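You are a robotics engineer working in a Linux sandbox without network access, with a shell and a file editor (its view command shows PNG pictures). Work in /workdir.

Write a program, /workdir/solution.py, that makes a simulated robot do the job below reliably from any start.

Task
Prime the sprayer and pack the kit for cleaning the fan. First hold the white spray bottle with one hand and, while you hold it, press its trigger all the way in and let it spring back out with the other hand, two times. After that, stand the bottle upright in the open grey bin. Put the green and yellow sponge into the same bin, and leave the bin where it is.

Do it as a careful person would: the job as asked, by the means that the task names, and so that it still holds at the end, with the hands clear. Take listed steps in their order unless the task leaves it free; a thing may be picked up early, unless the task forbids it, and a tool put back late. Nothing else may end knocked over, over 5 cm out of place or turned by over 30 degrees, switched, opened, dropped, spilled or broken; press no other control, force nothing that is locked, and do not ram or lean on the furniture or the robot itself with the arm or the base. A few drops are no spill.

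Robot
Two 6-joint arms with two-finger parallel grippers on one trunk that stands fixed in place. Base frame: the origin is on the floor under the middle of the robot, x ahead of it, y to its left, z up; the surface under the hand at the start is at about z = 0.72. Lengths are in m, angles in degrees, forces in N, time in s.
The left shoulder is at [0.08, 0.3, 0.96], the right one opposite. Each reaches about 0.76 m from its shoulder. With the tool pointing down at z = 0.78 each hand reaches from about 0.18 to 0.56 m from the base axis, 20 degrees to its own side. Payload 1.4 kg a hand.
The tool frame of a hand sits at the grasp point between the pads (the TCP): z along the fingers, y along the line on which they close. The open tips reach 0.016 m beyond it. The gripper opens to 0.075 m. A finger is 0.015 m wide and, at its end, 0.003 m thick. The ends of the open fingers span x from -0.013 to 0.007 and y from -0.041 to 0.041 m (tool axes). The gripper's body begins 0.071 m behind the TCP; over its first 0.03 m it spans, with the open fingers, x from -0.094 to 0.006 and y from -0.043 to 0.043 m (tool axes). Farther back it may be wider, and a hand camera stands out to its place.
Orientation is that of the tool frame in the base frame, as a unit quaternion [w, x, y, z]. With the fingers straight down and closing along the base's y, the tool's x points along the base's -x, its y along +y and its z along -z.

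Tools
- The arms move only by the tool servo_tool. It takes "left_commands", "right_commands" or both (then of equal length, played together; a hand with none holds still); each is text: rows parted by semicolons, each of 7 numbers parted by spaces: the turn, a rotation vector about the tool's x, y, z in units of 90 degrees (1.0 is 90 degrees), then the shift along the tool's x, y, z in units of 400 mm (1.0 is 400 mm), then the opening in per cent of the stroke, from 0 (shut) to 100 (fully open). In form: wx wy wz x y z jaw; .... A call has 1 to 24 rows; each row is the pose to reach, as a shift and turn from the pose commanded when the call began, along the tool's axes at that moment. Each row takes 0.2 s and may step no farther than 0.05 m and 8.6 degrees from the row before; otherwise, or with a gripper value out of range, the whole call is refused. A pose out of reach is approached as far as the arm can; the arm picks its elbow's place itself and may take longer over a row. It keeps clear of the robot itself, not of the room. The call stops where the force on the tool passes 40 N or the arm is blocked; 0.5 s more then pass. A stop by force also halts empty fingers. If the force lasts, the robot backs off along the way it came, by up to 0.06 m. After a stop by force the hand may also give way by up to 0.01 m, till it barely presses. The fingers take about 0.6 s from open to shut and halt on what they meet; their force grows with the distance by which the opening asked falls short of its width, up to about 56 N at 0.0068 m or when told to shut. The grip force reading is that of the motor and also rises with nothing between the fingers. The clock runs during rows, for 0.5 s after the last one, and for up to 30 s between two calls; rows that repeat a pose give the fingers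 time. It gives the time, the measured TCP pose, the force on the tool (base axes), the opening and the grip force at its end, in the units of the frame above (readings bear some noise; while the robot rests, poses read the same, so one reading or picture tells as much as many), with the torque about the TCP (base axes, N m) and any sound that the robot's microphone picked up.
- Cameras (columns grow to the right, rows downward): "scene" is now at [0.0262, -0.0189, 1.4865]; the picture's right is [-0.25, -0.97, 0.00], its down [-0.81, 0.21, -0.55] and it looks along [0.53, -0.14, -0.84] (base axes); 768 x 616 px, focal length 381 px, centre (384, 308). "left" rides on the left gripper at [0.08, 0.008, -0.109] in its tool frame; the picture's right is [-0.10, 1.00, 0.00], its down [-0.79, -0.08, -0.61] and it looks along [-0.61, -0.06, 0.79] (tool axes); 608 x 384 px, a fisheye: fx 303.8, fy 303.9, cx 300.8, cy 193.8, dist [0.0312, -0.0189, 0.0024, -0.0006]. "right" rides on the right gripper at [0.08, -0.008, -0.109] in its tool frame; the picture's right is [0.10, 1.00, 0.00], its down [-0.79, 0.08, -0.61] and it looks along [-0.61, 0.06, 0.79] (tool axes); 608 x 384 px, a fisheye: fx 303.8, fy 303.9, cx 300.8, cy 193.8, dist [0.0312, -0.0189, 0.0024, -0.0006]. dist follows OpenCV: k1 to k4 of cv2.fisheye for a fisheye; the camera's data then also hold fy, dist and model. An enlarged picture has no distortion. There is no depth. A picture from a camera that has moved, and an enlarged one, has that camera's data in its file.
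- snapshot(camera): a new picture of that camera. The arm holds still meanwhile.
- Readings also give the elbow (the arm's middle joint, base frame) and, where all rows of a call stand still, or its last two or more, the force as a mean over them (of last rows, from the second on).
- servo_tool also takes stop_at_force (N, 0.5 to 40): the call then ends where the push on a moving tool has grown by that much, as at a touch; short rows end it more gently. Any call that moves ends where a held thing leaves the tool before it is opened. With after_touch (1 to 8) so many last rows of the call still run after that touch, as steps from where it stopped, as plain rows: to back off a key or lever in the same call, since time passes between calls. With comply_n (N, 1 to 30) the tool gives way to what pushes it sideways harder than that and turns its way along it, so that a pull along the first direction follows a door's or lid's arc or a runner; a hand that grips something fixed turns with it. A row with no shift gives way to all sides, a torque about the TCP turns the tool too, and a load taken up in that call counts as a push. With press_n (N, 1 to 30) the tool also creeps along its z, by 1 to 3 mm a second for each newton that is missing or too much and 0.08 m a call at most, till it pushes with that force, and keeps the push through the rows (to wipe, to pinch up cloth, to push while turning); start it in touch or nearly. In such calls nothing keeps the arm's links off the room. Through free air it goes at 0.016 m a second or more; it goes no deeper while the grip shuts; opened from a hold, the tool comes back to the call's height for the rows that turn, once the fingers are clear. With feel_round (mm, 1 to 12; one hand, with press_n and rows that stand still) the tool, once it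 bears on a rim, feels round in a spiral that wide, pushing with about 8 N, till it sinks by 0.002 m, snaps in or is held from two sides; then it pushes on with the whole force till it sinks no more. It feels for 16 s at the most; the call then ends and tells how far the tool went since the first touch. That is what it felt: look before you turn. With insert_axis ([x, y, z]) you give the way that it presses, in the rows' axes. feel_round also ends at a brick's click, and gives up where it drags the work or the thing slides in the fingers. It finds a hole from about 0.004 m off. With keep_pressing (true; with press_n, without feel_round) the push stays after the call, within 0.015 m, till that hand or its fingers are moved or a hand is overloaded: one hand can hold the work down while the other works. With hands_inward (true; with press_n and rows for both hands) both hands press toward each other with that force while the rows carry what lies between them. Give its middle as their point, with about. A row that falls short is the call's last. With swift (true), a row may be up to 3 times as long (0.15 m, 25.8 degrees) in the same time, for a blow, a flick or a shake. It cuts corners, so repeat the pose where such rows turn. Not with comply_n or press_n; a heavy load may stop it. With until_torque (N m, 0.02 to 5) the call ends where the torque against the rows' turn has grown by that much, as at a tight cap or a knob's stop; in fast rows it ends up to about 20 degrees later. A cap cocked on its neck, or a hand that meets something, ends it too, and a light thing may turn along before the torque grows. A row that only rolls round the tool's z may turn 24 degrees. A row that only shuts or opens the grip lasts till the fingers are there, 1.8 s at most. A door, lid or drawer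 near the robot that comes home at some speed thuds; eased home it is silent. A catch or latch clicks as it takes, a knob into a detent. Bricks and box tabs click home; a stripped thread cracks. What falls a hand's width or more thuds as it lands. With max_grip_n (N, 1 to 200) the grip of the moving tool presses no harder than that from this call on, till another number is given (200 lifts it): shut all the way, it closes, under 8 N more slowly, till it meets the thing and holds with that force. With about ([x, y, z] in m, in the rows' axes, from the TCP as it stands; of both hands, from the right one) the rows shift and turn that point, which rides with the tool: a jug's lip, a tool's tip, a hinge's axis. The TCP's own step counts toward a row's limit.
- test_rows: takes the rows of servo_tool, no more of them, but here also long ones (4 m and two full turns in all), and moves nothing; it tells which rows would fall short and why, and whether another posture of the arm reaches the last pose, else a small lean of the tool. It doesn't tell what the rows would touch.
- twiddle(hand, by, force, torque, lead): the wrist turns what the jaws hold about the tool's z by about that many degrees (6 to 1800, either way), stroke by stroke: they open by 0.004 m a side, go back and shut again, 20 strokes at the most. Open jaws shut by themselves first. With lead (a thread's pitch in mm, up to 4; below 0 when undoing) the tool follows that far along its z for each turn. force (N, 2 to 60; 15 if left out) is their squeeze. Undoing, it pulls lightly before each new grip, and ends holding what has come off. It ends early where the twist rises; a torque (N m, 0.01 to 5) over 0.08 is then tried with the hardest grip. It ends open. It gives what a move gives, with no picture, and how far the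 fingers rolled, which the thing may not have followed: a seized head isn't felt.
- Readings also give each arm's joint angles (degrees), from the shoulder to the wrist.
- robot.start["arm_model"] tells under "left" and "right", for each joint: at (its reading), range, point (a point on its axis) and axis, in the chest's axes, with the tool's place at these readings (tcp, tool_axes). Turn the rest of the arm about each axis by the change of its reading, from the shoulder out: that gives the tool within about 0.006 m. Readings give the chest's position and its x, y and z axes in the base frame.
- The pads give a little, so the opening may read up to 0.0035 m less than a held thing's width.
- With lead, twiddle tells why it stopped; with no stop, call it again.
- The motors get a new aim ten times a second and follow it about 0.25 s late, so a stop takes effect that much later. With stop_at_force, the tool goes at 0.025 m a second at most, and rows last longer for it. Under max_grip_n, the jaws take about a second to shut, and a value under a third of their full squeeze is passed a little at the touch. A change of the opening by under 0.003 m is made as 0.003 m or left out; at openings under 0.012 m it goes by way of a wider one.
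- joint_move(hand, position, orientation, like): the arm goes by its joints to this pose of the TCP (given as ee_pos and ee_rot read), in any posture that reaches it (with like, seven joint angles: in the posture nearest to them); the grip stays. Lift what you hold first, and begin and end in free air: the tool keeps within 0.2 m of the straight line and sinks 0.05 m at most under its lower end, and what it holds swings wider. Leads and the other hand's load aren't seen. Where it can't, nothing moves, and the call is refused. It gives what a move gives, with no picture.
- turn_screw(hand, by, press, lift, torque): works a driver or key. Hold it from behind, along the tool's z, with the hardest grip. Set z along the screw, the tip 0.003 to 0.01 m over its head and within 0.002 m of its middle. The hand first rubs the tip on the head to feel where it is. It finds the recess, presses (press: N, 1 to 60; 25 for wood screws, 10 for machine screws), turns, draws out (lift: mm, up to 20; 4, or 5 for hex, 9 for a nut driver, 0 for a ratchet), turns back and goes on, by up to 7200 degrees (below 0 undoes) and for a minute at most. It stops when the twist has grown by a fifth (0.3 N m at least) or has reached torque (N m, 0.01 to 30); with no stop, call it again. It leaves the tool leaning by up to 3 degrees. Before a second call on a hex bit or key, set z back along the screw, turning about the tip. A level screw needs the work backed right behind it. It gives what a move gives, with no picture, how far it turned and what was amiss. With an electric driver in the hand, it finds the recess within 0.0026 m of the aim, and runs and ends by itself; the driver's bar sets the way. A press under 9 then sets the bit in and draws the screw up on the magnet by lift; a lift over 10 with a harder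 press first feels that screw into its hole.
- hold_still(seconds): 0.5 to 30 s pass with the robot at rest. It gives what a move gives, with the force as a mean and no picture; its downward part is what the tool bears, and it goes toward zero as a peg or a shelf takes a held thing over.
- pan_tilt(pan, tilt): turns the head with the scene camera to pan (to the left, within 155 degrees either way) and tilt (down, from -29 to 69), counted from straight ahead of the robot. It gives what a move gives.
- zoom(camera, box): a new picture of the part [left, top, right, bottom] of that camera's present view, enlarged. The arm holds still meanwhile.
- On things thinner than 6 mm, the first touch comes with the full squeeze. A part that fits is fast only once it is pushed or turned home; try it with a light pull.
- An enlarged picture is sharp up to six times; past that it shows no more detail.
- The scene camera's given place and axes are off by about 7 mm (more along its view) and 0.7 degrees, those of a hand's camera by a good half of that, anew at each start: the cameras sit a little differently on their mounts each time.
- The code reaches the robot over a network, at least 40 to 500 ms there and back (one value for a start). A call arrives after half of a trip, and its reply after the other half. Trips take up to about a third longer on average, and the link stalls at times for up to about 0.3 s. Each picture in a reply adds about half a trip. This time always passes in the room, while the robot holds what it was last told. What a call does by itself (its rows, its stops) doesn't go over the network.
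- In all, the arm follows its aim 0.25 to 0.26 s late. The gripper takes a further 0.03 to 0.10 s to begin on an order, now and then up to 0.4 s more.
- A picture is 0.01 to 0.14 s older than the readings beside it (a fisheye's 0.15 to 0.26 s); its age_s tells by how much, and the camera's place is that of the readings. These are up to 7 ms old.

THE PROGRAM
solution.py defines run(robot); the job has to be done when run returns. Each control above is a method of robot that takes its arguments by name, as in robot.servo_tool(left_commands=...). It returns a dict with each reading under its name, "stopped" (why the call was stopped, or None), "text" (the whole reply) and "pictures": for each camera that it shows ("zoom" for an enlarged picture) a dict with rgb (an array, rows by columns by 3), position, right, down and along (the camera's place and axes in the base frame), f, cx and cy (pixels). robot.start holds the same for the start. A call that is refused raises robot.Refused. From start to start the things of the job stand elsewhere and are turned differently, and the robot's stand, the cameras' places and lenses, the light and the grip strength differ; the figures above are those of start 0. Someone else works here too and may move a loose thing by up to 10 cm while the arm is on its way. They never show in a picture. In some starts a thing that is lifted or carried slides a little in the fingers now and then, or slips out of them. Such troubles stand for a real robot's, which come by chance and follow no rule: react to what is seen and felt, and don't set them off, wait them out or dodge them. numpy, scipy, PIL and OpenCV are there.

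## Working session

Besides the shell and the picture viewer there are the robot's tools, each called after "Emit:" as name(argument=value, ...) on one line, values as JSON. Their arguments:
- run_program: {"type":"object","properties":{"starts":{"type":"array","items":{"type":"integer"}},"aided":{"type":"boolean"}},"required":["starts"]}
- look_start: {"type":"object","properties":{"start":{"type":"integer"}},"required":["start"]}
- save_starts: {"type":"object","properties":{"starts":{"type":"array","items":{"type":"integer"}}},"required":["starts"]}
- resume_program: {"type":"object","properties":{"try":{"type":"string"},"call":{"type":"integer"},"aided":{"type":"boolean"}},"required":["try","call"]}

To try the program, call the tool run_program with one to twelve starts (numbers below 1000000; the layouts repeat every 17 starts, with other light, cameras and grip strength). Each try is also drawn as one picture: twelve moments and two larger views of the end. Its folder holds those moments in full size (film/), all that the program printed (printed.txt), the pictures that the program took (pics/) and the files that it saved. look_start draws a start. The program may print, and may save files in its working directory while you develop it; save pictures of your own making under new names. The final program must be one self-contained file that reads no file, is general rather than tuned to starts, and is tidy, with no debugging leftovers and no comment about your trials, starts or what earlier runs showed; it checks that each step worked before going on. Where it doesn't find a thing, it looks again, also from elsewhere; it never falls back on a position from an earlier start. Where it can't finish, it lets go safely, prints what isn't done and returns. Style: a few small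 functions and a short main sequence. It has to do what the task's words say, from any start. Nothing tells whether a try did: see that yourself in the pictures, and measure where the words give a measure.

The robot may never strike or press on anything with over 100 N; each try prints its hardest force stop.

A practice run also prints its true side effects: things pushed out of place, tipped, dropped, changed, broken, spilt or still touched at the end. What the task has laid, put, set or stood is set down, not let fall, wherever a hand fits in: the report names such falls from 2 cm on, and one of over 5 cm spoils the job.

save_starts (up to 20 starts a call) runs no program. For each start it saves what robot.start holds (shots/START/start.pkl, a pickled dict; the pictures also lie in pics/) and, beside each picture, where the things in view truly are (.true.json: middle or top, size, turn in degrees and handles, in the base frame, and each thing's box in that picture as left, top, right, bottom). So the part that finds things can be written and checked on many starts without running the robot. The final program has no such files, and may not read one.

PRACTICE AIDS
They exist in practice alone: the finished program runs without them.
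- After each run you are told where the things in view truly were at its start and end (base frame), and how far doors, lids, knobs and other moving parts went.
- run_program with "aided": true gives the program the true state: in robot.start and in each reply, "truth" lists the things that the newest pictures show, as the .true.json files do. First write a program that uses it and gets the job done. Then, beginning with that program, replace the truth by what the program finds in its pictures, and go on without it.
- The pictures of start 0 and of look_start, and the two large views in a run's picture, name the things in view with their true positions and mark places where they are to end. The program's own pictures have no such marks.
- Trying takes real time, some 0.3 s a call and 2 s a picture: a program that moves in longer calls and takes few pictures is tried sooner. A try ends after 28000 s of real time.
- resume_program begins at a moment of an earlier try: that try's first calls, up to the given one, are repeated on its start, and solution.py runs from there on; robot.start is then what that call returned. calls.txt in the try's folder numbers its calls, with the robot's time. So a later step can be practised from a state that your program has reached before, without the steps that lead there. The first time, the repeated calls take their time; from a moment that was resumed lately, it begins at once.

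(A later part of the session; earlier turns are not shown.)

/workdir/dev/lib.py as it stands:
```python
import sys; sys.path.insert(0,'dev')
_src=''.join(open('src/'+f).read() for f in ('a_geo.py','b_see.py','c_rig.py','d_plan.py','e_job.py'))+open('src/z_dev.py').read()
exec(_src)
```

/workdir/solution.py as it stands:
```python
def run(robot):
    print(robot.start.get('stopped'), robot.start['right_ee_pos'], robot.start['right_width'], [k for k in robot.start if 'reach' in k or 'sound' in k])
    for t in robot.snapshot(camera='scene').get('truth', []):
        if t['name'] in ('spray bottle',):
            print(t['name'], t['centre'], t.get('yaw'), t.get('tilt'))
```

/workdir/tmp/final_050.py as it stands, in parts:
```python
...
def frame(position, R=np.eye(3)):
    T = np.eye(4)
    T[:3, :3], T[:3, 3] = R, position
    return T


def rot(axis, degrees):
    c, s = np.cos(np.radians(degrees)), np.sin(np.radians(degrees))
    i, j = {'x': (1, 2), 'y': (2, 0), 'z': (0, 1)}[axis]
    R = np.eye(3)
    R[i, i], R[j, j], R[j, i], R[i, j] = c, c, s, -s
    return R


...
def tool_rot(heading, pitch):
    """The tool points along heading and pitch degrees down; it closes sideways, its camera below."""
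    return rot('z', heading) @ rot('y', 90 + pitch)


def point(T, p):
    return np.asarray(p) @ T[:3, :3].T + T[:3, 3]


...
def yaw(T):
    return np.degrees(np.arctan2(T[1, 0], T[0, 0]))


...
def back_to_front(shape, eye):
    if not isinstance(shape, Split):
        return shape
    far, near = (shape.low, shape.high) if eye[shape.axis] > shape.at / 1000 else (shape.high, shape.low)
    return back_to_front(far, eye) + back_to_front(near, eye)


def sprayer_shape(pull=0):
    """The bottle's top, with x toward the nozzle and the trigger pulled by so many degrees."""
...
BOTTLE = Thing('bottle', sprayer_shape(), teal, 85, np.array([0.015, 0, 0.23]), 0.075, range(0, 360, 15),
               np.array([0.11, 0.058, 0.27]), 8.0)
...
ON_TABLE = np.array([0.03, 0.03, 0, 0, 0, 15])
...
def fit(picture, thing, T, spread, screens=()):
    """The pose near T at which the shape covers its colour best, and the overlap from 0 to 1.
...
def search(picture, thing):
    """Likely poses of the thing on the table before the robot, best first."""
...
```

View /workdir/tmp/lone.png

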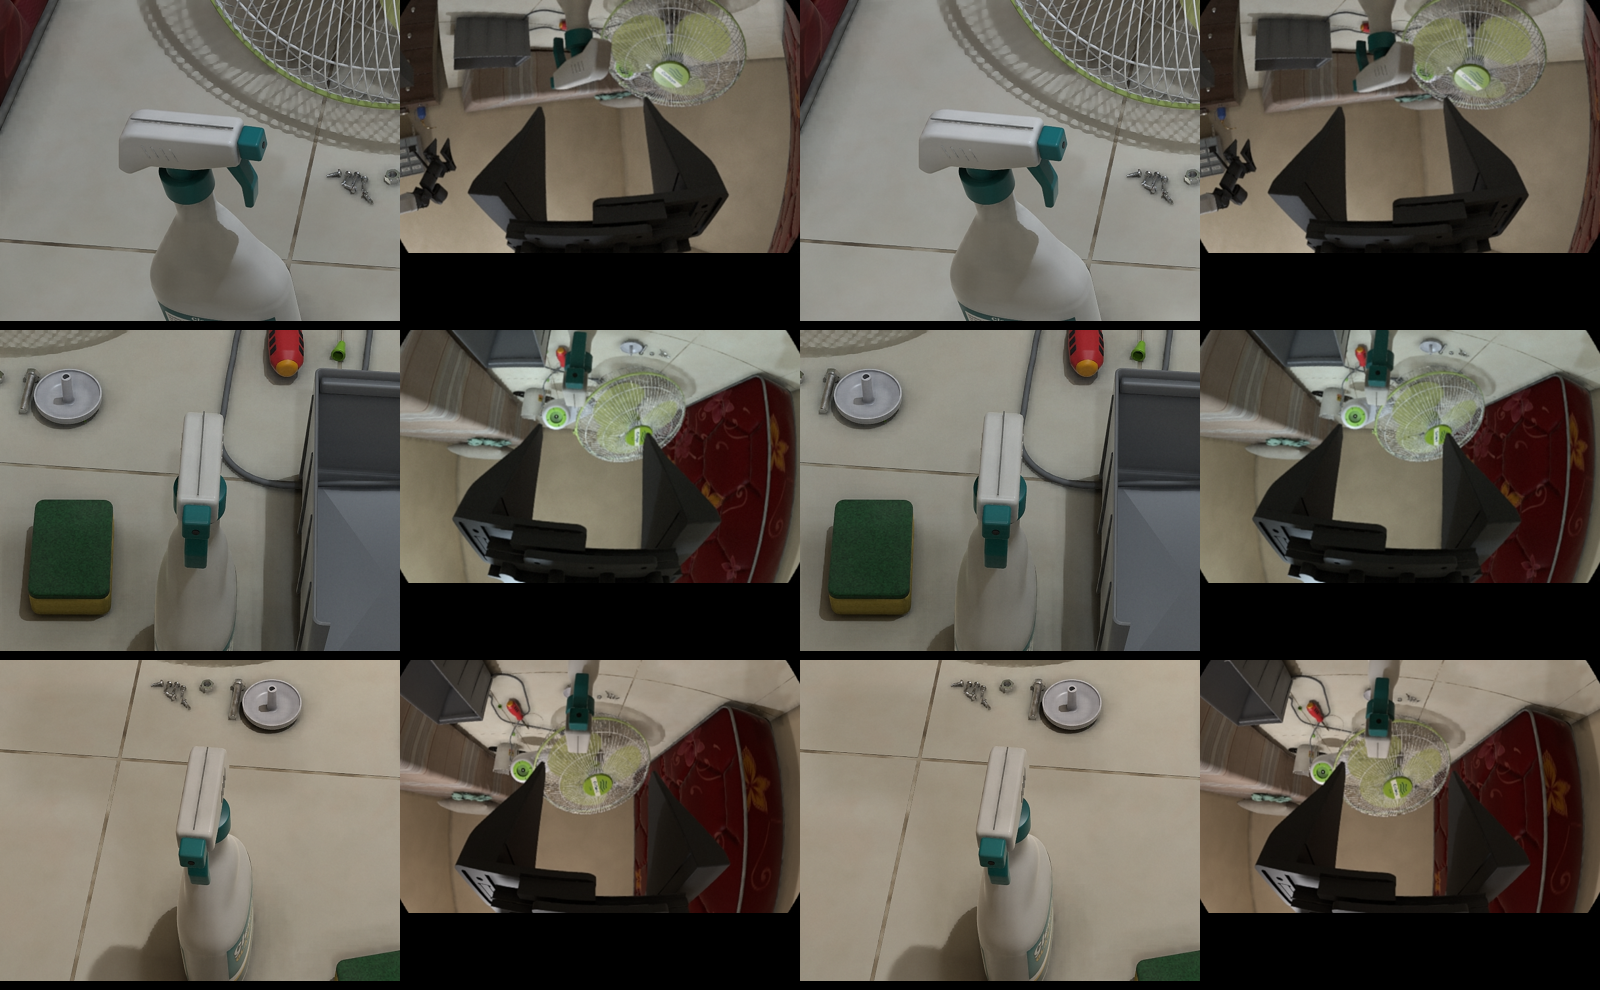

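Emit:
resume_program(try="050_start120", call=111, aided=true)

```text
start 120: the program ran to its end; ended at 234 s after 1 calls; force stops 0; side effects: spray bottle was let fall 4 cm into its place; picture: runs/063_start120/film.png
truly, at the start (base frame, m): spray bottle middle [0.55, 0.149, 0.855], turned 161.0 degrees; spray bottle trigger middle [0.585, 0.137, 0.945], turned to -0.0 degrees (shut 0.0, open 20.0); parts bin middle [0.549, -0.29, 0.784], turned -90.0 degrees; sponge middle [0.524, -0.109, 0.736]
truly, at the end (base frame, m): spray bottle middle [0.465, 0.024, 0.855], turned 18.0 degrees; spray bottle trigger middle [0.43, 0.012, 0.945], turned to -0.0 degrees (shut 0.0, open 20.0); parts bin middle [0.549, -0.29, 0.784], turned -90.0 degrees; sponge middle [0.524, -0.109, 0.736]; speed knob middle [0.726, 0.0, 0.737], turned -50.0 degrees; pivot bolt middle [0.733, 0.039, 0.725], turned -93.0 degrees
truly, parts that move: spray bottle trigger turns from 0 (shut) to 20 (open) degrees: -0 at the start, -0 to 20 on the way, -0 at the end; fan rotor turns from 0 (shut) to 360 (open) degrees: 0 at the start, 0 to 0 on the way, 0 at the end
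stopped in row 6 (right hand): the held thing left the tool; the commanded pose is now the measured one [0.4877, 0.0243, 1.0793] 0.0 []
spray bottle [0.468, 0.024, 0.856] 18.0 1
```

```bash
cd /workdir && cp tmp/final_050.py solution.py && cp -r src tmp/src_050 && nproc && cat > dev/t40.py <<'E'
exec(open('/workdir/dev/lib.py').read())
import glob, json
from PIL import Image
from multiprocessing import Pool
cv2.setNumThreads(1)
def load(p):
    d = json.load(open(p[:-4] + '.json')); d['rgb'] = np.array(Image.open(p).convert('RGB')); return d
def fallen_shape(side):
    T = frame([0, 0, 0.02], tool_rot(0, 0) @ rot('z', 90 * side))
    return [(point(T, corners), share) for corners, share in back_to_front(sprayer_shape(), np.zeros(3))]
FALLEN = [BOTTLE._replace(shape=fallen_shape(side), centre=np.array([0.23, 0.015 * side, 0.02])) for side in (1, -1)]
def one(pair):
    scene, close = map(load, pair); out = []
    for m in (BOTTLE, *FALLEN):
        best = (0, np.eye(4))
        for g in search(scene, m)[:1]:
            T, o = fit(close, m, g, ON_TABLE); best = (o, T)
        out.append(best)
    return pair[0], out
if __name__ == '__main__':
    pairs = []
    for pat in sys.argv[1:]:
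        for d in sorted(glob.glob('runs/' + pat)):
            fs = sorted(glob.glob(d + '/pics/*.png'))
            for a, b in zip(fs, fs[1:]):
                if a.endswith('scene.png') and b.endswith('zoom.png'): pairs.append((a, b))
    t = time.time()
    with Pool(2) as P: R = P.map(one, pairs)
    print(len(R), 'pairs', time.time() - t)
    pickle.dump(R, open('tmp/fallen.pkl', 'wb'))
    for p, o in sorted(R, key=lambda r: r[1][0][0] - max(r[1][1][0], r[1][2][0]))[:34]:
        k = 1 + (o[2][0] > o[1][0])
        print(p[5:], ['%.2f' % x[0] for x in o], o[k][1][:2, 3], '%.0f' % yaw(o[k][1]))
E
python dev/t40.py '050_*' '048_*'
```

```text
2
167 pairs 76.35024666786194
048_start106/pics/095_scene.png ['0.38', '0.24', '0.30'] [ 0.801 -0.456] 133
050_start118/pics/092_scene.png ['0.56', '0.34', '0.40'] [ 0.492 -0.011] 120
050_start118/pics/169_scene.png ['0.56', '0.34', '0.40'] [ 0.489 -0.013] 119
050_start118/pics/224_scene.png ['0.56', '0.35', '0.40'] [ 0.498 -0.008] 121
050_start118/pics/067_scene.png ['0.57', '0.34', '0.40'] [ 0.496 -0.01 ] 121
050_start118/pics/148_scene.png ['0.57', '0.34', '0.40'] [ 0.5   -0.008] 122
050_start118/pics/191_scene.png ['0.56', '0.35', '0.40'] [ 0.495 -0.01 ] 120
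050_start118/pics/181_scene.png ['0.56', '0.35', '0.40'] [ 0.491 -0.012] 119
050_start118/pics/055_scene.png ['0.57', '0.34', '0.40'] [ 0.5   -0.007] 122
050_start118/pics/115_scene.png ['0.57', '0.34', '0.40'] [ 0.493 -0.011] 120
050_start118/pics/214_scene.png ['0.57', '0.34', '0.40'] [ 0.493 -0.011] 119
050_start118/pics/158_scene.png ['0.56', '0.34', '0.40'] [ 0.505 -0.005] 123
050_start118/pics/203_scene.png ['0.56', '0.34', '0.39'] [ 0.485 -0.015] 117
050_start118/pics/080_scene.png ['0.57', '0.34', '0.40'] [ 0.502 -0.006] 122
050_start118/pics/245_scene.png ['0.57', '0.34', '0.39'] [ 0.487 -0.014] 118
050_start118/pics/138_scene.png ['0.57', '0.34', '0.40'] [ 0.49  -0.012] 119
050_start118/pics/233_scene.png ['0.57', '0.34', '0.39'] [ 0.486 -0.014] 117
050_start118/pics/105_scene.png ['0.57', '0.34', '0.40'] [ 0.489 -0.013] 119
048_start103/pics/076_scene.png ['0.74', '0.00', '0.56'] [0.866 0.174] -132
050_start118/pics/126_scene.png ['0.57', '0.35', '0.36'] [ 0.469 -0.021] 111
048_start104/pics/074_scene.png ['0.64', '0.43', '0.37'] [ 0.757 -0.064] 103
048_start101/pics/031_scene.png ['0.48', '0.26', '0.26'] [ 0.82  -0.297] 150
050_start118/pics/031_scene.png ['0.47', '0.25', '0.25'] [ 0.808 -0.282] 150
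050_start121/pics/104_scene.png ['0.50', '0.28', '0.28'] [ 0.912 -0.298] 151
050_start121/pics/131_scene.png ['0.51', '0.28', '0.28'] [ 0.912 -0.298] 151
050_start121/pics/159_scene.png ['0.51', '0.28', '0.28'] [ 0.913 -0.298] 151
048_start105/pics/075_scene.png ['0.81', '0.52', '0.56'] [ 1.01  -0.117] 156
048_start105/pics/008_scene.png ['0.78', '0.53', '0.43'] [0.536 0.223] -88
048_start105/pics/084_scene.png ['0.75', '0.46', '0.48'] [ 0.831 -0.645] 101
048_start105/pics/113_scene.png ['0.75', '0.45', '0.47'] [ 0.834 -0.637] 102
048_start99/pics/109_scene.png ['0.83', '0.55', '0.38'] [ 0.795 -0.5  ] 128
050_start120/pics/028_scene.png ['0.75', '0.47', '0.43'] [0.816 0.379] -120
048_start99/pics/082_scene.png ['0.83', '0.55', '0.38'] [ 0.792 -0.504] 127
050_start120/pics/184_scene.png ['0.80', '0.52', '0.50'] [ 0.921 -0.577] 124
```

```bash
cd /workdir && cmp solution.py tmp/final_050.py && echo same && wc -l solution.py src/* && cat solution.py | sed -n 1,420p
```

```text
same
 1054 solution.py
  211 src/a_geo.py
  235 src/b_see.py
  217 src/c_rig.py
  174 src/d_plan.py
  249 src/e_job.py
   56 src/z_dev.py
 2196 total
"""Prime the spray bottle with two hands, stand it in the grey bin and add the sponge."""
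from collections import namedtuple
from contextlib import suppress
from itertools import product

import cv2
import numpy as np
from scipy.spatial.transform import Rotation

SIDE = {'left': 1, 'right': -1}
TABLE = 0.72


class Trouble(Exception):
    """A step did not work."""


# ------------------------------------------------------------------ geometry

def frame(position, R=np.eye(3)):
    T = np.eye(4)
    T[:3, :3], T[:3, 3] = R, position
    return T


def rot(axis, degrees):
    c, s = np.cos(np.radians(degrees)), np.sin(np.radians(degrees))
    i, j = {'x': (1, 2), 'y': (2, 0), 'z': (0, 1)}[axis]
    R = np.eye(3)
    R[i, i], R[j, j], R[j, i], R[i, j] = c, c, s, -s
    return R


def turn(vector):
    return Rotation.from_rotvec(vector, degrees=True).as_matrix()


def tool_rot(heading, pitch):
    """The tool points along heading and pitch degrees down; it closes sideways, its camera below."""
    return rot('z', heading) @ rot('y', 90 + pitch)


def point(T, p):
    return np.asarray(p) @ T[:3, :3].T + T[:3, 3]


def shifted(T, shift):
    return frame(T[:3, 3] + shift, T[:3, :3])


def raised(T, height):
    return shifted(T, [0, 0, height])


def backed(T, distance):
    return T @ frame([0, 0, -distance])


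def spun(T, degrees):
    return T @ frame([0, 0, 0], rot('z', degrees))


def wrap(degrees):
    return (degrees + 180) % 360 - 180


def yaw(T):
    return np.degrees(np.arctan2(T[1, 0], T[0, 0]))


def upright(T, about):
    return frame(point(T, about), rot('z', yaw(T))) @ frame(-about)


def ramp(value, zero, one):
    return np.clip((value - zero) / (one - zero), 0, 1)


def gap(A, B):
    """Shift and turn from pose A to pose B, in A's axes."""
    D = np.linalg.inv(A) @ B
    return D[:3, 3], Rotation.from_matrix(D[:3, :3]).as_rotvec(degrees=True)


def steps(A, B, length, angle):
    shift, twist = gap(A, B)
    return max(np.linalg.norm(shift) / length, np.linalg.norm(twist) / angle)


def between(A, B, part):
    shift, twist = gap(A, B)
    return A @ frame(shift * part, turn(twist * part))


def line(A, B, length=0.03, angle=6.0):
    n = int(steps(A, B, length, angle)) + 1
    return [between(A, B, k / n) for k in range(1, n + 1)]


def smooth(corners, pace):
    """Poses along a chain of corners, starting and ending slowly."""
    marks = np.cumsum([0] + [steps(A, B, pace, 250 * pace) + 1e-6 for A, B in zip(corners, corners[1:])])
    time = np.linspace(0, 1, int(marks[-1]) + 4)[1:]
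    parts = np.interp(marks[-1] * (time - 0.1 * np.sin(2 * np.pi * time)), marks, range(len(marks)))
    legs = np.minimum(parts.astype(int), len(corners) - 2)
    return [between(corners[k], corners[k + 1], part - k) for k, part in zip(legs, parts)]


# ------------------------------------------------------------------ the arms

UPPER, FORE, FORE_UP, WRIST, HAND, OFFSET = 0.264, 0.245, 0.06, 0.074, 0.1663, 0.044
LOWEST = np.array([-120, -88, 22, -88, -88, -118])
HIGHEST = np.array([120, 118, 170, 88, 88, 118])
STIFFNESS = np.array([80, 70, 80, 10.5, 10.5, 10.5])  # N m per radian
STRAIN_LIMIT = 0.085


def first_joint(hand):
    return np.array([0.06, 0.3 * SIDE[hand], 0.96])


def joints(hand, q):
    """A point on each joint's axis, the axes, and the tool's pose."""
    A = rot('z', q[0])
    shoulder = first_joint(hand) + A @ [0.02, 0, 0]
    elbow = shoulder + A @ rot('y', q[1]) @ [0, 0, UPPER]
    wrist = elbow + A @ rot('y', q[1] + q[2] - 90) @ [FORE, 0, FORE_UP]
    B = A @ rot('y', q[1] + q[2] + q[3] - 90)
    knuckle = wrist + B @ [WRIST, 0, 0]
    R = B @ rot('z', q[4]) @ rot('y', 90) @ rot('z', q[5])
    points = np.array([first_joint(hand), shoulder, elbow, wrist, knuckle, knuckle])
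    axes = np.array([A[:, 2], A[:, 1], A[:, 1], A[:, 1], B[:, 2], R[:, 2]])
    return points, axes, frame(knuckle + R @ [OFFSET, 0, HAND], R)


def fk(hand, q):
    return joints(hand, q)[2]


def ik(hand, T):
    """Joint angles for a tool pose; beyond the reach the arm comes out stretched."""
    x, y, z = point(T, [-OFFSET, 0, -HAND]) - first_joint(hand)
    swing = np.degrees(np.arctan2(y, x))
    M = rot('z', -swing) @ T[:3, :3]
    bend = np.degrees(np.arcsin(np.clip(M[1, 2], -1, 1)))
    pitch = np.arctan2(-M[2, 2], M[0, 2])
    N = (rot('y', np.degrees(pitch)) @ rot('z', bend) @ rot('y', 90)).T @ M
    out, up = np.hypot(x, y) - 0.02 - WRIST * np.cos(pitch), z + WRIST * np.sin(pitch)
    fore = np.hypot(FORE, FORE_UP)
    fold = np.arccos(np.clip((out ** 2 + up ** 2 - UPPER ** 2 - fore ** 2) / (2 * UPPER * fore), -1, 1))
    lean = np.degrees(np.arctan2(out, up) - np.arctan2(fore * np.sin(fold), UPPER + fore * np.cos(fold)))
    elbow = np.degrees(fold + np.arctan2(FORE_UP, FORE))
    roll = np.degrees(np.arctan2(N[1, 0], N[0, 0]))
    return np.array([swing, lean, elbow, wrap(np.degrees(pitch) + 90 - lean - elbow), bend, roll])


def slack(q):
    """Degrees left to each joint's nearer limit."""
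    return np.minimum(q - LOWEST, HIGHEST - q)


def sag(hand, q, load):
    """By how much the soft joints must be commanded ahead to bear a weight at the tool."""
    points, axes, T = joints(hand, q)
    return np.degrees(load * np.cross(axes, T[:3, 3] - points)[:, 2] / STIFFNESS)


def strain(hand, T, load=0.0):
    """Cost of a pose: its sag in metres, more near a joint's limit, infinite beyond it."""
    q = ik(hand, T)
    led = q + sag(hand, q, load)
    least = min(slack(q).min(), slack(led).min())
    if least < 3:
        return np.inf
    return np.linalg.norm((fk(hand, led) - T)[:3, 3]) + 0.02 * ramp(least, 20, 3)


def in_reach(hand, T, load, most):
    """The pose, drawn toward the robot by up to so many centimetres if the arm would have to overstretch."""
    poses = [shifted(T, [-0.01 * k, 0, 0]) for k in range(most + 1)]
    return next((pose for pose in poses if strain(hand, pose, load) < STRAIN_LIMIT), poses[-1])


def off_base(T):
    """The pose, moved ahead where the hand's camera would meet the robot's base or shoulder."""
    x, _, z = point(T, [0.085, 0, -0.12])
    return shifted(T, [max(0, 0.189 - 0.4 * max(0, z - 0.885) - x), 0, 0])


def home(hand):
    return frame([0.24, 0.48 * SIDE[hand], 1.10], tool_rot(45 * SIDE[hand], 30))


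def way_home(hand, T):
    """Up, with the hand levelled as far as the joints demand; then the arm folds and swings to its own side."""
    path = [T]
    out, across, up = rot('z', ik(hand, T)[0]).T
    while T[2, 3] < 1.095:
        needed = np.clip(slack(ik(hand, T)).min(), -5, 8) - 0.01
        options = [frame(T[:3, 3] + 0.02 * up - inward * out, turn(-level * across) @ T[:3, :3])
                   for inward in (0, 0.01, -0.01, 0.025) for level in (0, 2, 4, 6, 9, 12, -4)]
        T = next((option for option in options if slack(ik(hand, option)).min() > needed), None)
        if T is None:
            break
        path += line(path[-1], T)
    first, last = ik(hand, path[-1]), ik(hand, home(hand))
    for part in np.linspace(0, 1, 200):
        pose = fk(hand, first + (last - first) * np.r_[part ** 2, [1 - (1 - part) ** 2] * 5])
        if steps(path[-1], pose, 0.032, 6.5) > 1:
            path.append(pose)
    return path + [home(hand)]


# ------------------------------------------------------------------ shapes and colours
# A shape is a list of convex solids (corners in m, share of the thing's colour) or a plane that parts two shapes.

Split = namedtuple('Split', 'axis at low high')
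Thing = namedtuple('Thing', 'name shape colour white centre radius yaws size weight')
FULL_PULL = 20


def box(xs, ys, zs):
    return np.array(list(product(xs, ys, zs))) / 1000


def slab(profile, half_width):
    return np.array([(x, y, z) for x, z in profile for y in (-half_width, half_width)]) / 1000


def drum(radius, low, high):
    around = np.linspace(0, 2 * np.pi, 24, endpoint=False)
    return np.array([(radius * np.cos(a), radius * np.sin(a), z) for a in around for z in (low, high)]) / 1000


def back_to_front(shape, eye):
    if not isinstance(shape, Split):
        return shape
    far, near = (shape.low, shape.high) if eye[shape.axis] > shape.at / 1000 else (shape.high, shape.low)
    return back_to_front(far, eye) + back_to_front(near, eye)


def sprayer_shape(pull=0):
    """The bottle's top, with x toward the nozzle and the trigger pulled by so many degrees."""
    blade = [(34, 243.5), (41, 243.5), (48.5, 217.5), (45, 217.5)], [(45, 217.5), (48.5, 217.5), (45, 196), (42.5, 196)]
    pivot = np.array([0.038, 0, 0.248])
    trigger = [(point(frame(pivot, rot('y', pull)), slab(part, 6.7) - pivot), 1) for part in blade]
    column = Split(2, 204, [(drum(15.5, 190, 204), 0)], [(drum(16.5, 204, 223), 1), (drum(10.5, 223, 236), 1)])
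    head = [(slab([(-20, 235.5), (12, 235.5), (45, 246), (45, 270), (-20, 270)], 13.3), 0)]
    tail = [(slab([(-42, 226.5), (-35, 225), (-20, 235.5), (-20, 270), (-29, 263)], 13.3), 0)]
    nozzle = [(box((45, 59.5), (-8.2, 8.2), (251, 264)), 1)]
    return Split(0, -20, tail, Split(2, 240, Split(0, 18, column, trigger), Split(0, 45, head, nozzle)))


def sponge_shape():
    return [(np.vstack([box((-46, 46), (-28, 28), (0, 32)), box((-43, 43), (-31, 31), (0, 32))]), 1)]


def bin_shape():
    walls, opening = box((-115, 115), (-73, 73), (0, 126)), box((-117, 117), (-74, 74), (126,))
    front, label = box((-116,), (-73, 73), (15, 126)), box((-117,), (-48, 48), (30, 56))
    return [(walls, 0.5), (opening, 1), (front, 1), (label, 0)]


def finger_shape():
    sections = [((-4, 7), 3, 16), ((-35, 7), 12, -20), ((-63, 7), 26, -52)]
    return [(np.vstack([box(xs, (side * 37.5, side * (37.5 + thick)), (z,)) for xs, thick, z in sections[k:k + 2]]), 1)
            for side in (1, -1) for k in (0, 1)]


def whole_bottle_shape():
    body = np.vstack([box((-52, 52), (-31, 31), (0, 150)), box((-20, 20), (-17, 17), (200,))])
    return [(body, 1), (box((-42, 60), (-16, 16), (195, 272)), 1)]


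def limb_shape(chain):
    ball = np.vstack([drum(43, -15, 15), drum(25, -38, 38)])
    return [(np.vstack([ball + near, ball + far]), 1) for near, far in zip(chain, chain[1:])]


def teal(r, g, b):
    return ramp(1 - 2 * (r + 0.03) / (g + b + 0.06), 0.12, 0.28) * ramp((b + 0.01) / (g + 0.01), 0.78, 0.87)


def green_or_yellow(r, g, b):
    green = ramp((g - r) / (g + 0.05), 0.07, 0.17) * ramp((g - b) / (g + 0.05), 0.03, 0.07)
    yellow = ramp((g - b) / (g + 0.05), 0.2, 0.34) * ramp(g / (r + 0.01), 0.65, 0.75)
    return np.maximum(green, yellow) * ramp(g, 0.04, 0.09)


def grey(r, g, b):
    bluish = ramp((b - r) / (b + r + 0.05), 0.015, 0.045) * ramp(g, 0.95, 0.85)
    return np.maximum(bluish, ramp(g, 0.5, 0.4) * ramp(b / (r + 0.01), 0.75, 0.85))


def black(r, g, b):
    return ramp(g, 0.7, 0.5) * ramp(r / (g + 0.02), 1.7, 1.3)


BOTTLE = Thing('bottle', sprayer_shape(), teal, 85, np.array([0.015, 0, 0.23]), 0.075, range(0, 360, 15),
               np.array([0.11, 0.058, 0.27]), 8.0)
SPONGE = Thing('sponge', sponge_shape(), green_or_yellow, 60, np.array([0, 0, 0.015]), 0.08, range(0, 180, 15),
               np.array([0.09, 0.06, 0.032]), 0.0)
ON_EDGE = SPONGE._replace(shape=[(box((-45, 45), (-16, 16), (0, 62)), 1)], centre=np.array([0, 0, 0.03]))
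BIN = Thing('bin', bin_shape(), grey, 55, np.array([0, 0, 0.08]), 0.2, range(-80, 91, 10),
            np.array([0.235, 0.15, 0.128]), None)
PLATE = Thing('base plate', None, None, None, None, None, None, np.array([0.36, 0.82, 0.86]), None)
FINGERS = Thing('fingers', finger_shape(), black, 50, np.array([0.035, 0, 0.016]), 0.06, None, None, None)


# ------------------------------------------------------------------ vision

def project(picture, points):
    x, y, z = (np.dot(points - np.array(picture['position']), picture[axis]) for axis in ('right', 'down', 'along'))
    scale = 1 / np.maximum(z, 1e-3)
    if picture.get('model') == 'fisheye':
        off = np.hypot(x, y) + 1e-12
        angle = np.arctan2(off, z)
        scale = angle * np.polyval([*picture['dist'][::-1], 1], angle ** 2) / off
    return np.stack([picture['cx'] + picture['f'] * scale * x,
                     picture['cy'] + picture.get('fy', picture['f']) * scale * y], -1)


class View:
    """A square, undistorted cut of a picture, centred on a point."""

    def __init__(self, picture, centre, radius, n):
        self.eye, self.n = np.array(picture['position']), n
        distance = np.linalg.norm(centre - self.eye)
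        self.f = distance * n / 2 / radius
        along = (centre - self.eye) / distance
        right = np.cross(picture['down'], along)
        right /= np.linalg.norm(right)
        self.R = np.c_[right, np.cross(along, right), along]
        grid = np.stack(np.meshgrid(range(n), range(n)), -1)
        source = (project(picture, self.eye + self.rays(grid)) - 0.5).astype(np.float32)
        shrink = np.linalg.norm(source[n // 2, n // 2 + 1] - source[n // 2, n // 2])
        rgb = cv2.GaussianBlur(picture['rgb'].astype(np.float32), (0, 0), np.clip(0.4 * shrink, 0.6, 4))
        self.rgb = cv2.remap(rgb, source, None, cv2.INTER_LINEAR)
        self.valid = ((source >= 0) & (source <= np.array(rgb.shape[1::-1]) - 1)).all(-1).astype(np.float32)

    def rays(self, pixels):
        xy = (np.asarray(pixels) - (self.n - 1) / 2) / self.f
        return np.concatenate([xy, np.ones_like(xy[..., :1])], -1) @ self.R.T

    def at_height(self, pixel, z):
        ray = self.rays(pixel)
        return self.eye + ray * (z - self.eye[2]) / min(ray[2], -0.05)

    def mask(self, thing):
        """Where the thing's colour shows, judged against the brightest part of the cut."""
        pixels = self.rgb[self.valid > 0]
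        if len(pixels) == 0:
            return self.valid
        level = pixels.min(1)
        white = np.median(pixels[level >= np.percentile(level, thing.white)], 0) + 1
        return (thing.colour(*np.moveaxis(self.rgb / white, -1, 0)) * self.valid).astype(np.float32)

    def draw(self, shape, T, outline=False):
        fine = np.zeros((3 * self.n, 3 * self.n), np.uint8)
        for corners, share in back_to_front(shape, point(np.linalg.inv(T), self.eye)):
            p = (point(T, corners) - self.eye) @ self.R
            pixels = 3 * (self.f * p[:, :2] / np.maximum(p[:, 2:], 0.01) + self.n / 2) - 0.5
            hull = cv2.convexHull(np.round(16 * pixels).astype(np.int32))
            cv2.fillConvexPoly(fine, hull, 255 if outline else int(255 * share), shift=4)
        return cv2.resize(fine, (self.n, self.n), interpolation=cv2.INTER_AREA).astype(np.float32) / 255


def blur(image, width):
    return cv2.GaussianBlur(image, (0, 0), width)


def descend(misfit, spread, step):
    """Gauss-Newton on a difference picture, coarse to fine; spread is how far each number may be off."""
    x, free = np.zeros(len(spread)), np.flatnonzero(spread)
    for width in (5, 2.5, 1):
        def residual(v):
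            return np.r_[blur(misfit(v), width).ravel(), v[free] / spread[free]]
        now = residual(x)
        for _ in range(5):
            slopes = np.stack([(residual(x + d) - residual(x - d)) / (2 * d.sum()) for d in np.diag(step)[free]], 1)
            move = np.zeros_like(x)
            move[free] = -np.linalg.solve(slopes.T @ slopes, slopes.T @ now)
            then, trial = min(((residual(x + k * move), x + k * move) for k in (0.4, 1, 2)), key=lambda t: t[0] @ t[0])
            gain = 1 - (then @ then) / (now @ now + 1e-9)
            if gain > 0:
                now, x = then, trial
            if gain < 0.01:
                break
    return x


def match(picture, thing, poses, level):
    """The best of some poses with one centre, slid over the picture (on its level, or across the view)."""
    centre = point(poses[0], thing.centre)
    view = View(picture, centre, 1.7 * thing.radius, 102)
    seen, found = blur(view.mask(thing), 1), []
    for T in poses:
        drawn = blur(view.draw(thing.shape, T), 1)[21:-21, 21:-21]
        miss, _, corner, _ = cv2.minMaxLoc(cv2.matchTemplate(seen, drawn, cv2.TM_SQDIFF))
        pixel = np.add(corner, 29.5)
        across = view.eye + view.rays(pixel) * np.linalg.norm(centre - view.eye)
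        place = view.at_height(pixel, centre[2]) if level else across
        found.append((miss / ((drawn ** 2).sum() + 1), shifted(T, place - centre)))
    return min(found, key=lambda f: f[0])


ON_TABLE = np.array([0.03, 0.03, 0, 0, 0, 15])
FROM_HAND = np.array([0.03, 0.03, 0.03, 1.5, 1.5, 3])
ON_HAND = np.array([0.004, 0.004, 0.004, 0, 0, 0])


def fit(picture, thing, T, spread, screens=()):
    """The pose near T at which the shape covers its colour best, and the overlap from 0 to 1.

    What lies behind the screens (shapes with their poses) is left out.
    """
    view = View(picture, point(T, thing.centre), thing.radius, 120)
    seen = view.mask(thing)
    for shape, pose in screens:
        view.valid *= 1 - view.draw(shape, pose, outline=True)
```

```bash
cd /workdir && cat solution.py | sed -n 420,760p
```

```text
        view.valid *= 1 - view.draw(shape, pose, outline=True)
    seen *= view.valid

    def nudged(x):
        return T @ frame(thing.centre + x[:3], turn(x[3:])) @ frame(-thing.centre)

    step = np.r_[[thing.radius / 80] * 3, 1.5, 1.5, 1.5]
    best = nudged(descend(lambda x: view.draw(thing.shape, nudged(x)) * view.valid - seen, spread, step))
    drawn = view.draw(thing.shape, best)
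    near = cv2.dilate(view.draw(thing.shape, best, outline=True), np.ones((9, 9))) * view.valid
    overlap = (np.minimum(drawn, seen) * near).sum() / ((np.maximum(drawn, seen) * near).sum() + 10)
    return best, overlap


def search(picture, thing):
    """Likely poses of the thing on the table before the robot, best first."""
    z = TABLE + thing.centre[2]
    wide = View(picture, np.array([0.48, 0.03, z]), 0.6, 400)
    _, _, stats, middles = cv2.connectedComponentsWithStats((wide.mask(thing) > 0.5).astype(np.uint8))
    found = []
    for k in 1 + np.argsort(-stats[1:, cv2.CC_STAT_AREA])[:25]:
        p = wide.at_height(middles[k], z)
        if p[0] > 0.12 and np.hypot(*p[:2]) < 0.9 and stats[k, cv2.CC_STAT_AREA] > (30 * thing.radius) ** 2:
            poses = [frame(p, rot('z', a)) @ frame(-thing.centre) for a in thing.yaws]
            found.append(match(picture, thing, poses, level=True))
    return [T for miss, T in sorted(found, key=lambda f: f[0])[:3] if miss < 0.7]


# ------------------------------------------------------------------ moving and looking

class Rig:
    """The robot, with what each hand is asked for (goal) and what its motors are told (aim)."""

    def __init__(self, robot):
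        self.robot, self.state = robot, robot.start
        self.goal = {hand: self.pose(hand) for hand in SIDE}
        self.aim = dict(self.goal)
        self.trim = {hand: np.zeros(6) for hand in SIDE}
        self.load = {hand: 0.0 for hand in SIDE}
        self.jaw = {hand: 100 for hand in SIDE}
        self.mount = {hand: (0.8, np.zeros(3)) for hand in SIDE}
        self.offset = {hand: np.zeros(3) for hand in SIDE}
        self.held, self.places, self.models, self.tried, self.relays = {}, {}, {}, [], []
        self.bench, self.presses = None, 0

    def pose(self, hand):
        w, x, y, z = self.state[hand + '_ee_rot']
        return frame(self.state[hand + '_ee_pos'], Rotation.from_quat([x, y, z, w]).as_matrix())

    def width(self, hand):
        return self.state[hand + '_width']

    def command(self, hand, T, load):
        q = ik(hand, T)
        q += sag(hand, q, load) + self.trim[hand]
        q[3:] = np.clip(q[3:], LOWEST[3:] + 1.5, HIGHEST[3:] - 1.5)
        return fk(hand, q)

    def start_afresh(self, hand):
        """After a stop both arms stay where they are; an arm out of reach stays as far as it got."""
        self.goal[hand], self.trim[hand] = self.pose(hand), np.zeros(6)
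        if self.state['stopped']:
            self.aim, self.load[hand] = {side: self.pose(side) for side in SIDE}, 0.0
        else:
            self.aim[hand] = self.command(hand, self.goal[hand], self.load[hand])

    def move(self, hand, path, loads=None, **options):
        """Follow a path of poses while bearing the loads."""
        path = [off_base(T) for T in path]
        loads = [self.load[hand]] * len(path) if loads is None else loads
        least = min(-8, slack(ik(hand, self.goal[hand])).min() - 1)
        if any(slack(ik(hand, T)).min() < least for T in path):
            raise Trouble(f'the {hand} arm cannot go that way')
        rows = [self.aim[hand]]
        for T, load in zip(path, loads):
            rows += line(rows[-1], self.command(hand, T, load), 0.046, 8)
        self.goal[hand], self.load[hand] = path[-1], loads[-1]
        for k in range(1, len(rows), 24):
            gaps = [gap(self.aim[hand], T) for T in rows[k:k + 24]]
            text = '; '.join(' '.join(f'{v:.5f}' for v in (*(w / 90), *(d / 0.4), self.jaw[hand])) for d, w in gaps)
            try:
                self.state = self.robot.servo_tool(**{hand + '_commands': text}, **options)
            except self.robot.Refused as why:
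                raise Trouble(why)
            self.aim[hand] = rows[k:k + 24][-1]
            why = self.state['stopped'] or next((key for key in self.state if 'out of reach' in key), None)
            if why:
                self.start_afresh(hand)
                raise Trouble(why)

    def glide(self, hand, *corners, pace=0.018):
        self.move(hand, smooth([self.goal[hand], *corners], pace))

    def settle(self, hand, within=0.003):
        """Work off what friction and sag have left between the goal and the reading."""
        for _ in range(3):
            if steps(self.goal[hand], self.pose(hand), within, 2) < 1:
                break
            lag = ik(hand, self.goal[hand]) - ik(hand, self.pose(hand))
            self.trim[hand] = np.clip(self.trim[hand] + 0.9 * lag, -2, 2)
            self.move(hand, [self.goal[hand]] * 2)

    def grip(self, hand, jaw, force=200):
        self.jaw[hand] = jaw
        self.move(hand, [self.goal[hand]] * (4 if force == 200 else 7), max_grip_n=force)

    def come(self, hand, T):
        """From home to a pose, arriving from above."""
        self.move(hand, way_home(hand, T)[::-1])

    def leave(self, hand, back=0.0):
        """Draw back along the fingers and go home."""
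        for way in (back, 0.02, 0):
            start = backed(self.goal[hand], way)
            self.trim[hand] = np.zeros(6)
            with suppress(Trouble):
                self.move(hand, line(self.goal[hand], start, 0.018) + way_home(hand, start)[1:])
                if steps(self.aim[hand], self.pose(hand), 0.01, 2) > 1:
                    self.aim[hand] = self.pose(hand)
                return
        raise Trouble(f'the {hand} hand is caught')

    def look_ahead(self, pan, tilt):
        if np.abs(np.subtract(self.state['head pan, tilt'], (pan, tilt))).max() > 2:
            self.state = self.robot.pan_tilt(pan=pan, tilt=tilt)

    def picture(self, camera):
        reply = self.robot.snapshot(camera=camera)
        return reply['pictures'][camera]

    def hand_picture(self, hand):
        """The camera's place is corrected by where the open fingertips have shown most clearly."""
        T, picture = self.pose(hand), self.picture(hand)
        if self.jaw[hand] == 100:
            seen, overlap = fit(picture, FINGERS, T, ON_HAND)
            if overlap > self.mount[hand][0]:
                self.mount[hand] = overlap, gap(T, seen)[0]
        return dict(picture, position=picture['position'] - T[:3, :3] @ self.mount[hand][1])

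    def close_up(self, picture, thing, T):
        centre = point(T, thing.centre)
        u, v = project(picture, centre)
        half = max(52, 1.3 * thing.radius * picture['f'] / np.dot(centre - picture['position'], picture['along']))
        rows, columns = picture['rgb'].shape[:2]
        u, v = np.clip(u, half, columns - half), np.clip(v, half, rows - half)
        cut = np.clip([u - half, v - half, u + half, v + half], 0, [columns, rows, columns, rows])
        return self.robot.zoom(camera='scene', box=[int(edge) for edge in cut])['pictures']['zoom']


HEAD_VIEWS = [(5, 56), (-22, 52), (30, 52), (5, 42)]


def screens_of_bin(rig):
    """What may hide a part of the bin from the head's camera: the right arm, the bottle and the sponge."""
    points, _, tool = joints('right', ik('right', rig.pose('right')))
    outlines = {'bottle': whole_bottle_shape(), 'sponge': SPONGE.shape}
    things = [(outlines[name], T) for name, T in rig.places.items() if name in outlines]
    return [(limb_shape([*points[1:5], tool[:3, 3]]), np.eye(4)), *things]


def locate(rig, picture, thing):
    """Note the thing's place, and the way it lies, if it shows in the picture of the head's camera."""
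    screens = screens_of_bin(rig) if thing is BIN else []
    models = (SPONGE, ON_EDGE) if thing is SPONGE else (thing,)
    for guess in search(picture, thing):
        close = rig.close_up(picture, thing, guess)
        fits = [(*fit(close, model, guess, ON_TABLE, screens), model) for model in models]
        T, overlap, model = max(fits, key=lambda found: found[1])
        half_hidden = rig.bench is not None and distance(BIN, rig.bench, point(T, thing.centre)) == 0
        if overlap > (0.5 if half_hidden or thing is BOTTLE else 0.65):
            rig.places[thing.name], rig.models[thing.name] = T, model
            return


def survey(rig, *needed):
    """Find the things afresh, turning the head till the bin and the needed ones have shown."""
    rig.places = {}
    for view in HEAD_VIEWS:
        rig.look_ahead(*view)
        picture = rig.picture('scene')
        for thing in (BOTTLE, SPONGE, BIN):
            if thing.name not in rig.places:
                locate(rig, picture, thing)
        missing = [thing.name for thing in (BIN, *needed) if thing.name not in rig.places]
        if not missing:
            rig.bench = rig.places['bin'] if rig.bench is None else rig.bench
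            return
    raise Trouble(f'the {missing[0]} is not to be seen standing on the table')


def check_bin(rig):
    T = rig.places['bin']
    seen, overlap = fit(rig.close_up(rig.picture('scene'), BIN, T), BIN, T, ON_TABLE, screens_of_bin(rig))
    if overlap < 0.5 or steps(T, seen, 0.025, 10) > 1:
        raise Trouble('the bin is not where it was')


def sight(rig, hand, thing, T):
    """The thing's pose near T, as the hand's camera sees it."""
    picture, model = rig.hand_picture(hand), rig.models[thing.name]
    seen, overlap = fit(picture, model, match(picture, model, [T], level=False)[1], FROM_HAND)
    if overlap < 0.5:
        raise Trouble(f'the {thing.name} is not where it was')
    return seen if rig.held else standing(rig, hand, model, seen)


def standing(rig, hand, thing, seen):
    """The seen pose set upright. Notes its offset from the head's view; a large one has to show twice to be trusted."""
    T, usual = upright(seen, thing.centre), rig.offset[hand]
    rig.offset[hand] = offset = (T - rig.places[thing.name])[:3, 3]
    if min(np.linalg.norm(offset[:2]), np.linalg.norm((offset - usual)[:2])) > 0.028:
        rig.tried.pop()
        raise Trouble(f'the {thing.name} may have been moved')
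    return T


def for_hand(rig, hand, T):
    """A place that the head's camera saw, as the hand reckons it; sideways, only a part of the offset carries over."""
    return shifted(T, rig.offset[hand] * [0.85, 0.65, 1])


def trigger_seen_off(rig, T, pull):
    """Whether the left camera clearly shows the trigger at another angle than this one."""
    picture, overlaps = rig.hand_picture('left'), {}
    for angle in (0, FULL_PULL / 2, FULL_PULL):
        model = BOTTLE._replace(shape=sprayer_shape(angle))
        S, overlaps[angle] = fit(picture, model, match(picture, model, [T], level=False)[1], FROM_HAND)
    return max(overlaps.values()) > max(0.5, overlaps[pull] + 0.03)


# ------------------------------------------------------------------ planning

HAND_BALLS = np.array([  # x, y, z and radius in the tool's frame
    *((x, side * y, z, r) for side in (1, -1) for x, y, z, r in
      [(0, 39, 8, 8), (-15, 44, -25, 18), (-20, 42, -50, 22), (-60, 42, -50, 22)]),
    (-44, 0, -85, 55), (-44, 0, -130, 45), (40, 0, -115, 12), (85, 0, -120, 20)]) / 1000
STANDOFF, HOLD_HEIGHT, CARRY_HEIGHT = 0.10, 0.025, 0.04
BOTTLE_BERTH, BIN_FRONT = np.array([0.043, -0.005, 0]), -0.111


def distance(thing, T, points):
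    """From points to the box round a thing."""
    beyond = np.abs(point(np.linalg.inv(T), points) - [0, 0, thing.size[2] / 2]) - thing.size / 2
    return np.linalg.norm(np.maximum(beyond, 0), axis=-1)


def others(rig, thing):
    seen = [(t, rig.places[t.name]) for t in (BIN, BOTTLE, SPONGE) if t is not thing and t.name in rig.places]
    return seen + [(PLATE, np.eye(4))]


def hand_room(hand, T, obstacles):
    """The least distance of the hand and forearm from the obstacles."""
    elbow, wrist, knuckle = joints(hand, ik(hand, T))[0][2:5]
    centres = np.vstack([point(T, HAND_BALLS[:, :3]), knuckle, np.linspace(wrist, elbow, 4)])
    radii = np.r_[HAND_BALLS[:, 3], [0.045] * 5]
    return min((distance(thing, place, centres) - radii).min() for thing, place in obstacles)


def foot_room(thing, T, obstacles):
    """The least distance of the thing's foot from the obstacles."""
    rim = np.array(list(product((-0.5, -0.25, 0, 0.25, 0.5), (-0.5, 0, 0.5), (0.02,)))) * thing.size
    return min(distance(other, place, point(T, rim)).min() for other, place in obstacles)


def way_room(rig, thing, T, spot):
    return min(foot_room(thing, between(T, spot, part), others(rig, thing)) for part in np.linspace(0.2, 1, 7))


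def grips(thing, final):
    """Tool poses in the thing's frame, across the bottle's head or the sponge's width, from either end."""
    if thing is BOTTLE:
        height, pitches = 0.253, (30, 35, 40, 45)
    else:
        height, pitches = 0.023, (53, 58) if final else (55, 65, 75, 85, 95)
    return [frame([0, 0, height], tool_rot(end, pitch)) for end in (0, 180) for pitch in pitches]


def effort(rig, hand, thing, T):
    """Cost of taking up or setting down the thing with the tool at T; more where that was tried in vain."""
    cost = max(strain(hand, raised(T, CARRY_HEIGHT), thing.weight), strain(hand, T), strain(hand, backed(T, STANDOFF)))
    if cost == np.inf:
        return cost
    cost += 0.01 * ramp(min(ik(hand, pose)[2] for pose in (T, backed(T, STANDOFF))), 55, 30)
    cost += 0.012 * sum(ramp(steps(T, pose, 0.05, 15), 1, 0) for side, pose in rig.tried if side == hand)
    room = min(hand_room(hand, backed(T, back), others(rig, thing)) for back in np.linspace(0, STANDOFF, 4))
    return cost + 0.03 * ramp(room, 0.04, 0.012) if room > 0.012 else np.inf


def viewpoint(rig, hand, thing, T, grip):
    """The grip itself, or one swung aside where the bottle's white tail would hide its collar from the camera."""
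    if thing is not BOTTLE or grip[0, 2] < 0.3:
        return grip
    views = [(effort(rig, hand, thing, T @ view) - abs(aside) / 800 + abs(ik(hand, T @ view)[4]) / 5000, view)
             for aside in (50, -50, 38, -38, 26, -26) for view in [frame(grip[:3, 3], tool_rot(aside, 30))]]
    return min(views, key=lambda option: option[0])[1]


def pinch_grip(T):
    """Where the left hand, coming from its own side, has the trigger and the collar between its fingers."""
    side = np.sign(point(np.linalg.inv(T), first_joint('left'))[1])
    return frame([0.0155, 0.007 * side, 0.196], tool_rot(-90 * side, 0))


def in_bin(rig, thing):
    """The thing's place in the bin's frame, or None if it is outside."""
    p = gap(rig.places['bin'], rig.places[thing.name])[0]
    return p if (np.abs(p[:2]) < BIN.size[:2] / 2).all() else None


def sponge_berth(rig):
    """Midway between the bin's front wall and the bottle."""
    bottle = in_bin(rig, BOTTLE)[0] - BOTTLE.size[0] / 2
    return rig.places['bin'] @ frame([np.clip((BIN_FRONT + bottle) / 2, -0.062, -0.05), -0.004, 0])


def lengthwise(place, grip):
    """The held thing's pose at a place, with the fingers pointing along the place's x."""
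    return spun(place, 0 if grip[0, 2] > 0 else 180)


def way_in(place, grip):
    """Tool poses for the held bottle: high beside the bin, over its middle, and just above its far end."""
    stations = [((-0.04, 0.135, 0.16), 8), ((-0.04, -0.008, 0.16), 5), (BOTTLE_BERTH + [0, 0, HOLD_HEIGHT], 1)]
    return [in_reach('right', lengthwise(place @ frame(p), grip) @ grip, BOTTLE.weight, most) for p, most in stations]


def way_over(rig, hand, thing, start, end, spot):
    """Corners for carrying the thing low over the table, a little higher where something lies in the way."""
    height = CARRY_HEIGHT + 0.03 * (way_room(rig, thing, rig.places[thing.name], spot) < 0.015)
    high = [in_reach(hand, raised(between(start, end, part), height), thing.weight, 4) for part in (0, 0.5, 1)]
    return [raised(start, HOLD_HEIGHT), *high, raised(end, HOLD_HEIGHT)]


def passable(rig, hand, thing, start, grip, spot):
    corners = way_over(rig, hand, thing, start, spot @ grip, spot)
    return all(strain(hand, T, thing.weight) < 0.11 for T in smooth(corners, 0.04))


def final_grip(rig, thing, T):
    """The right hand's best grip for the rest of the job, with the cost of taking it."""
```

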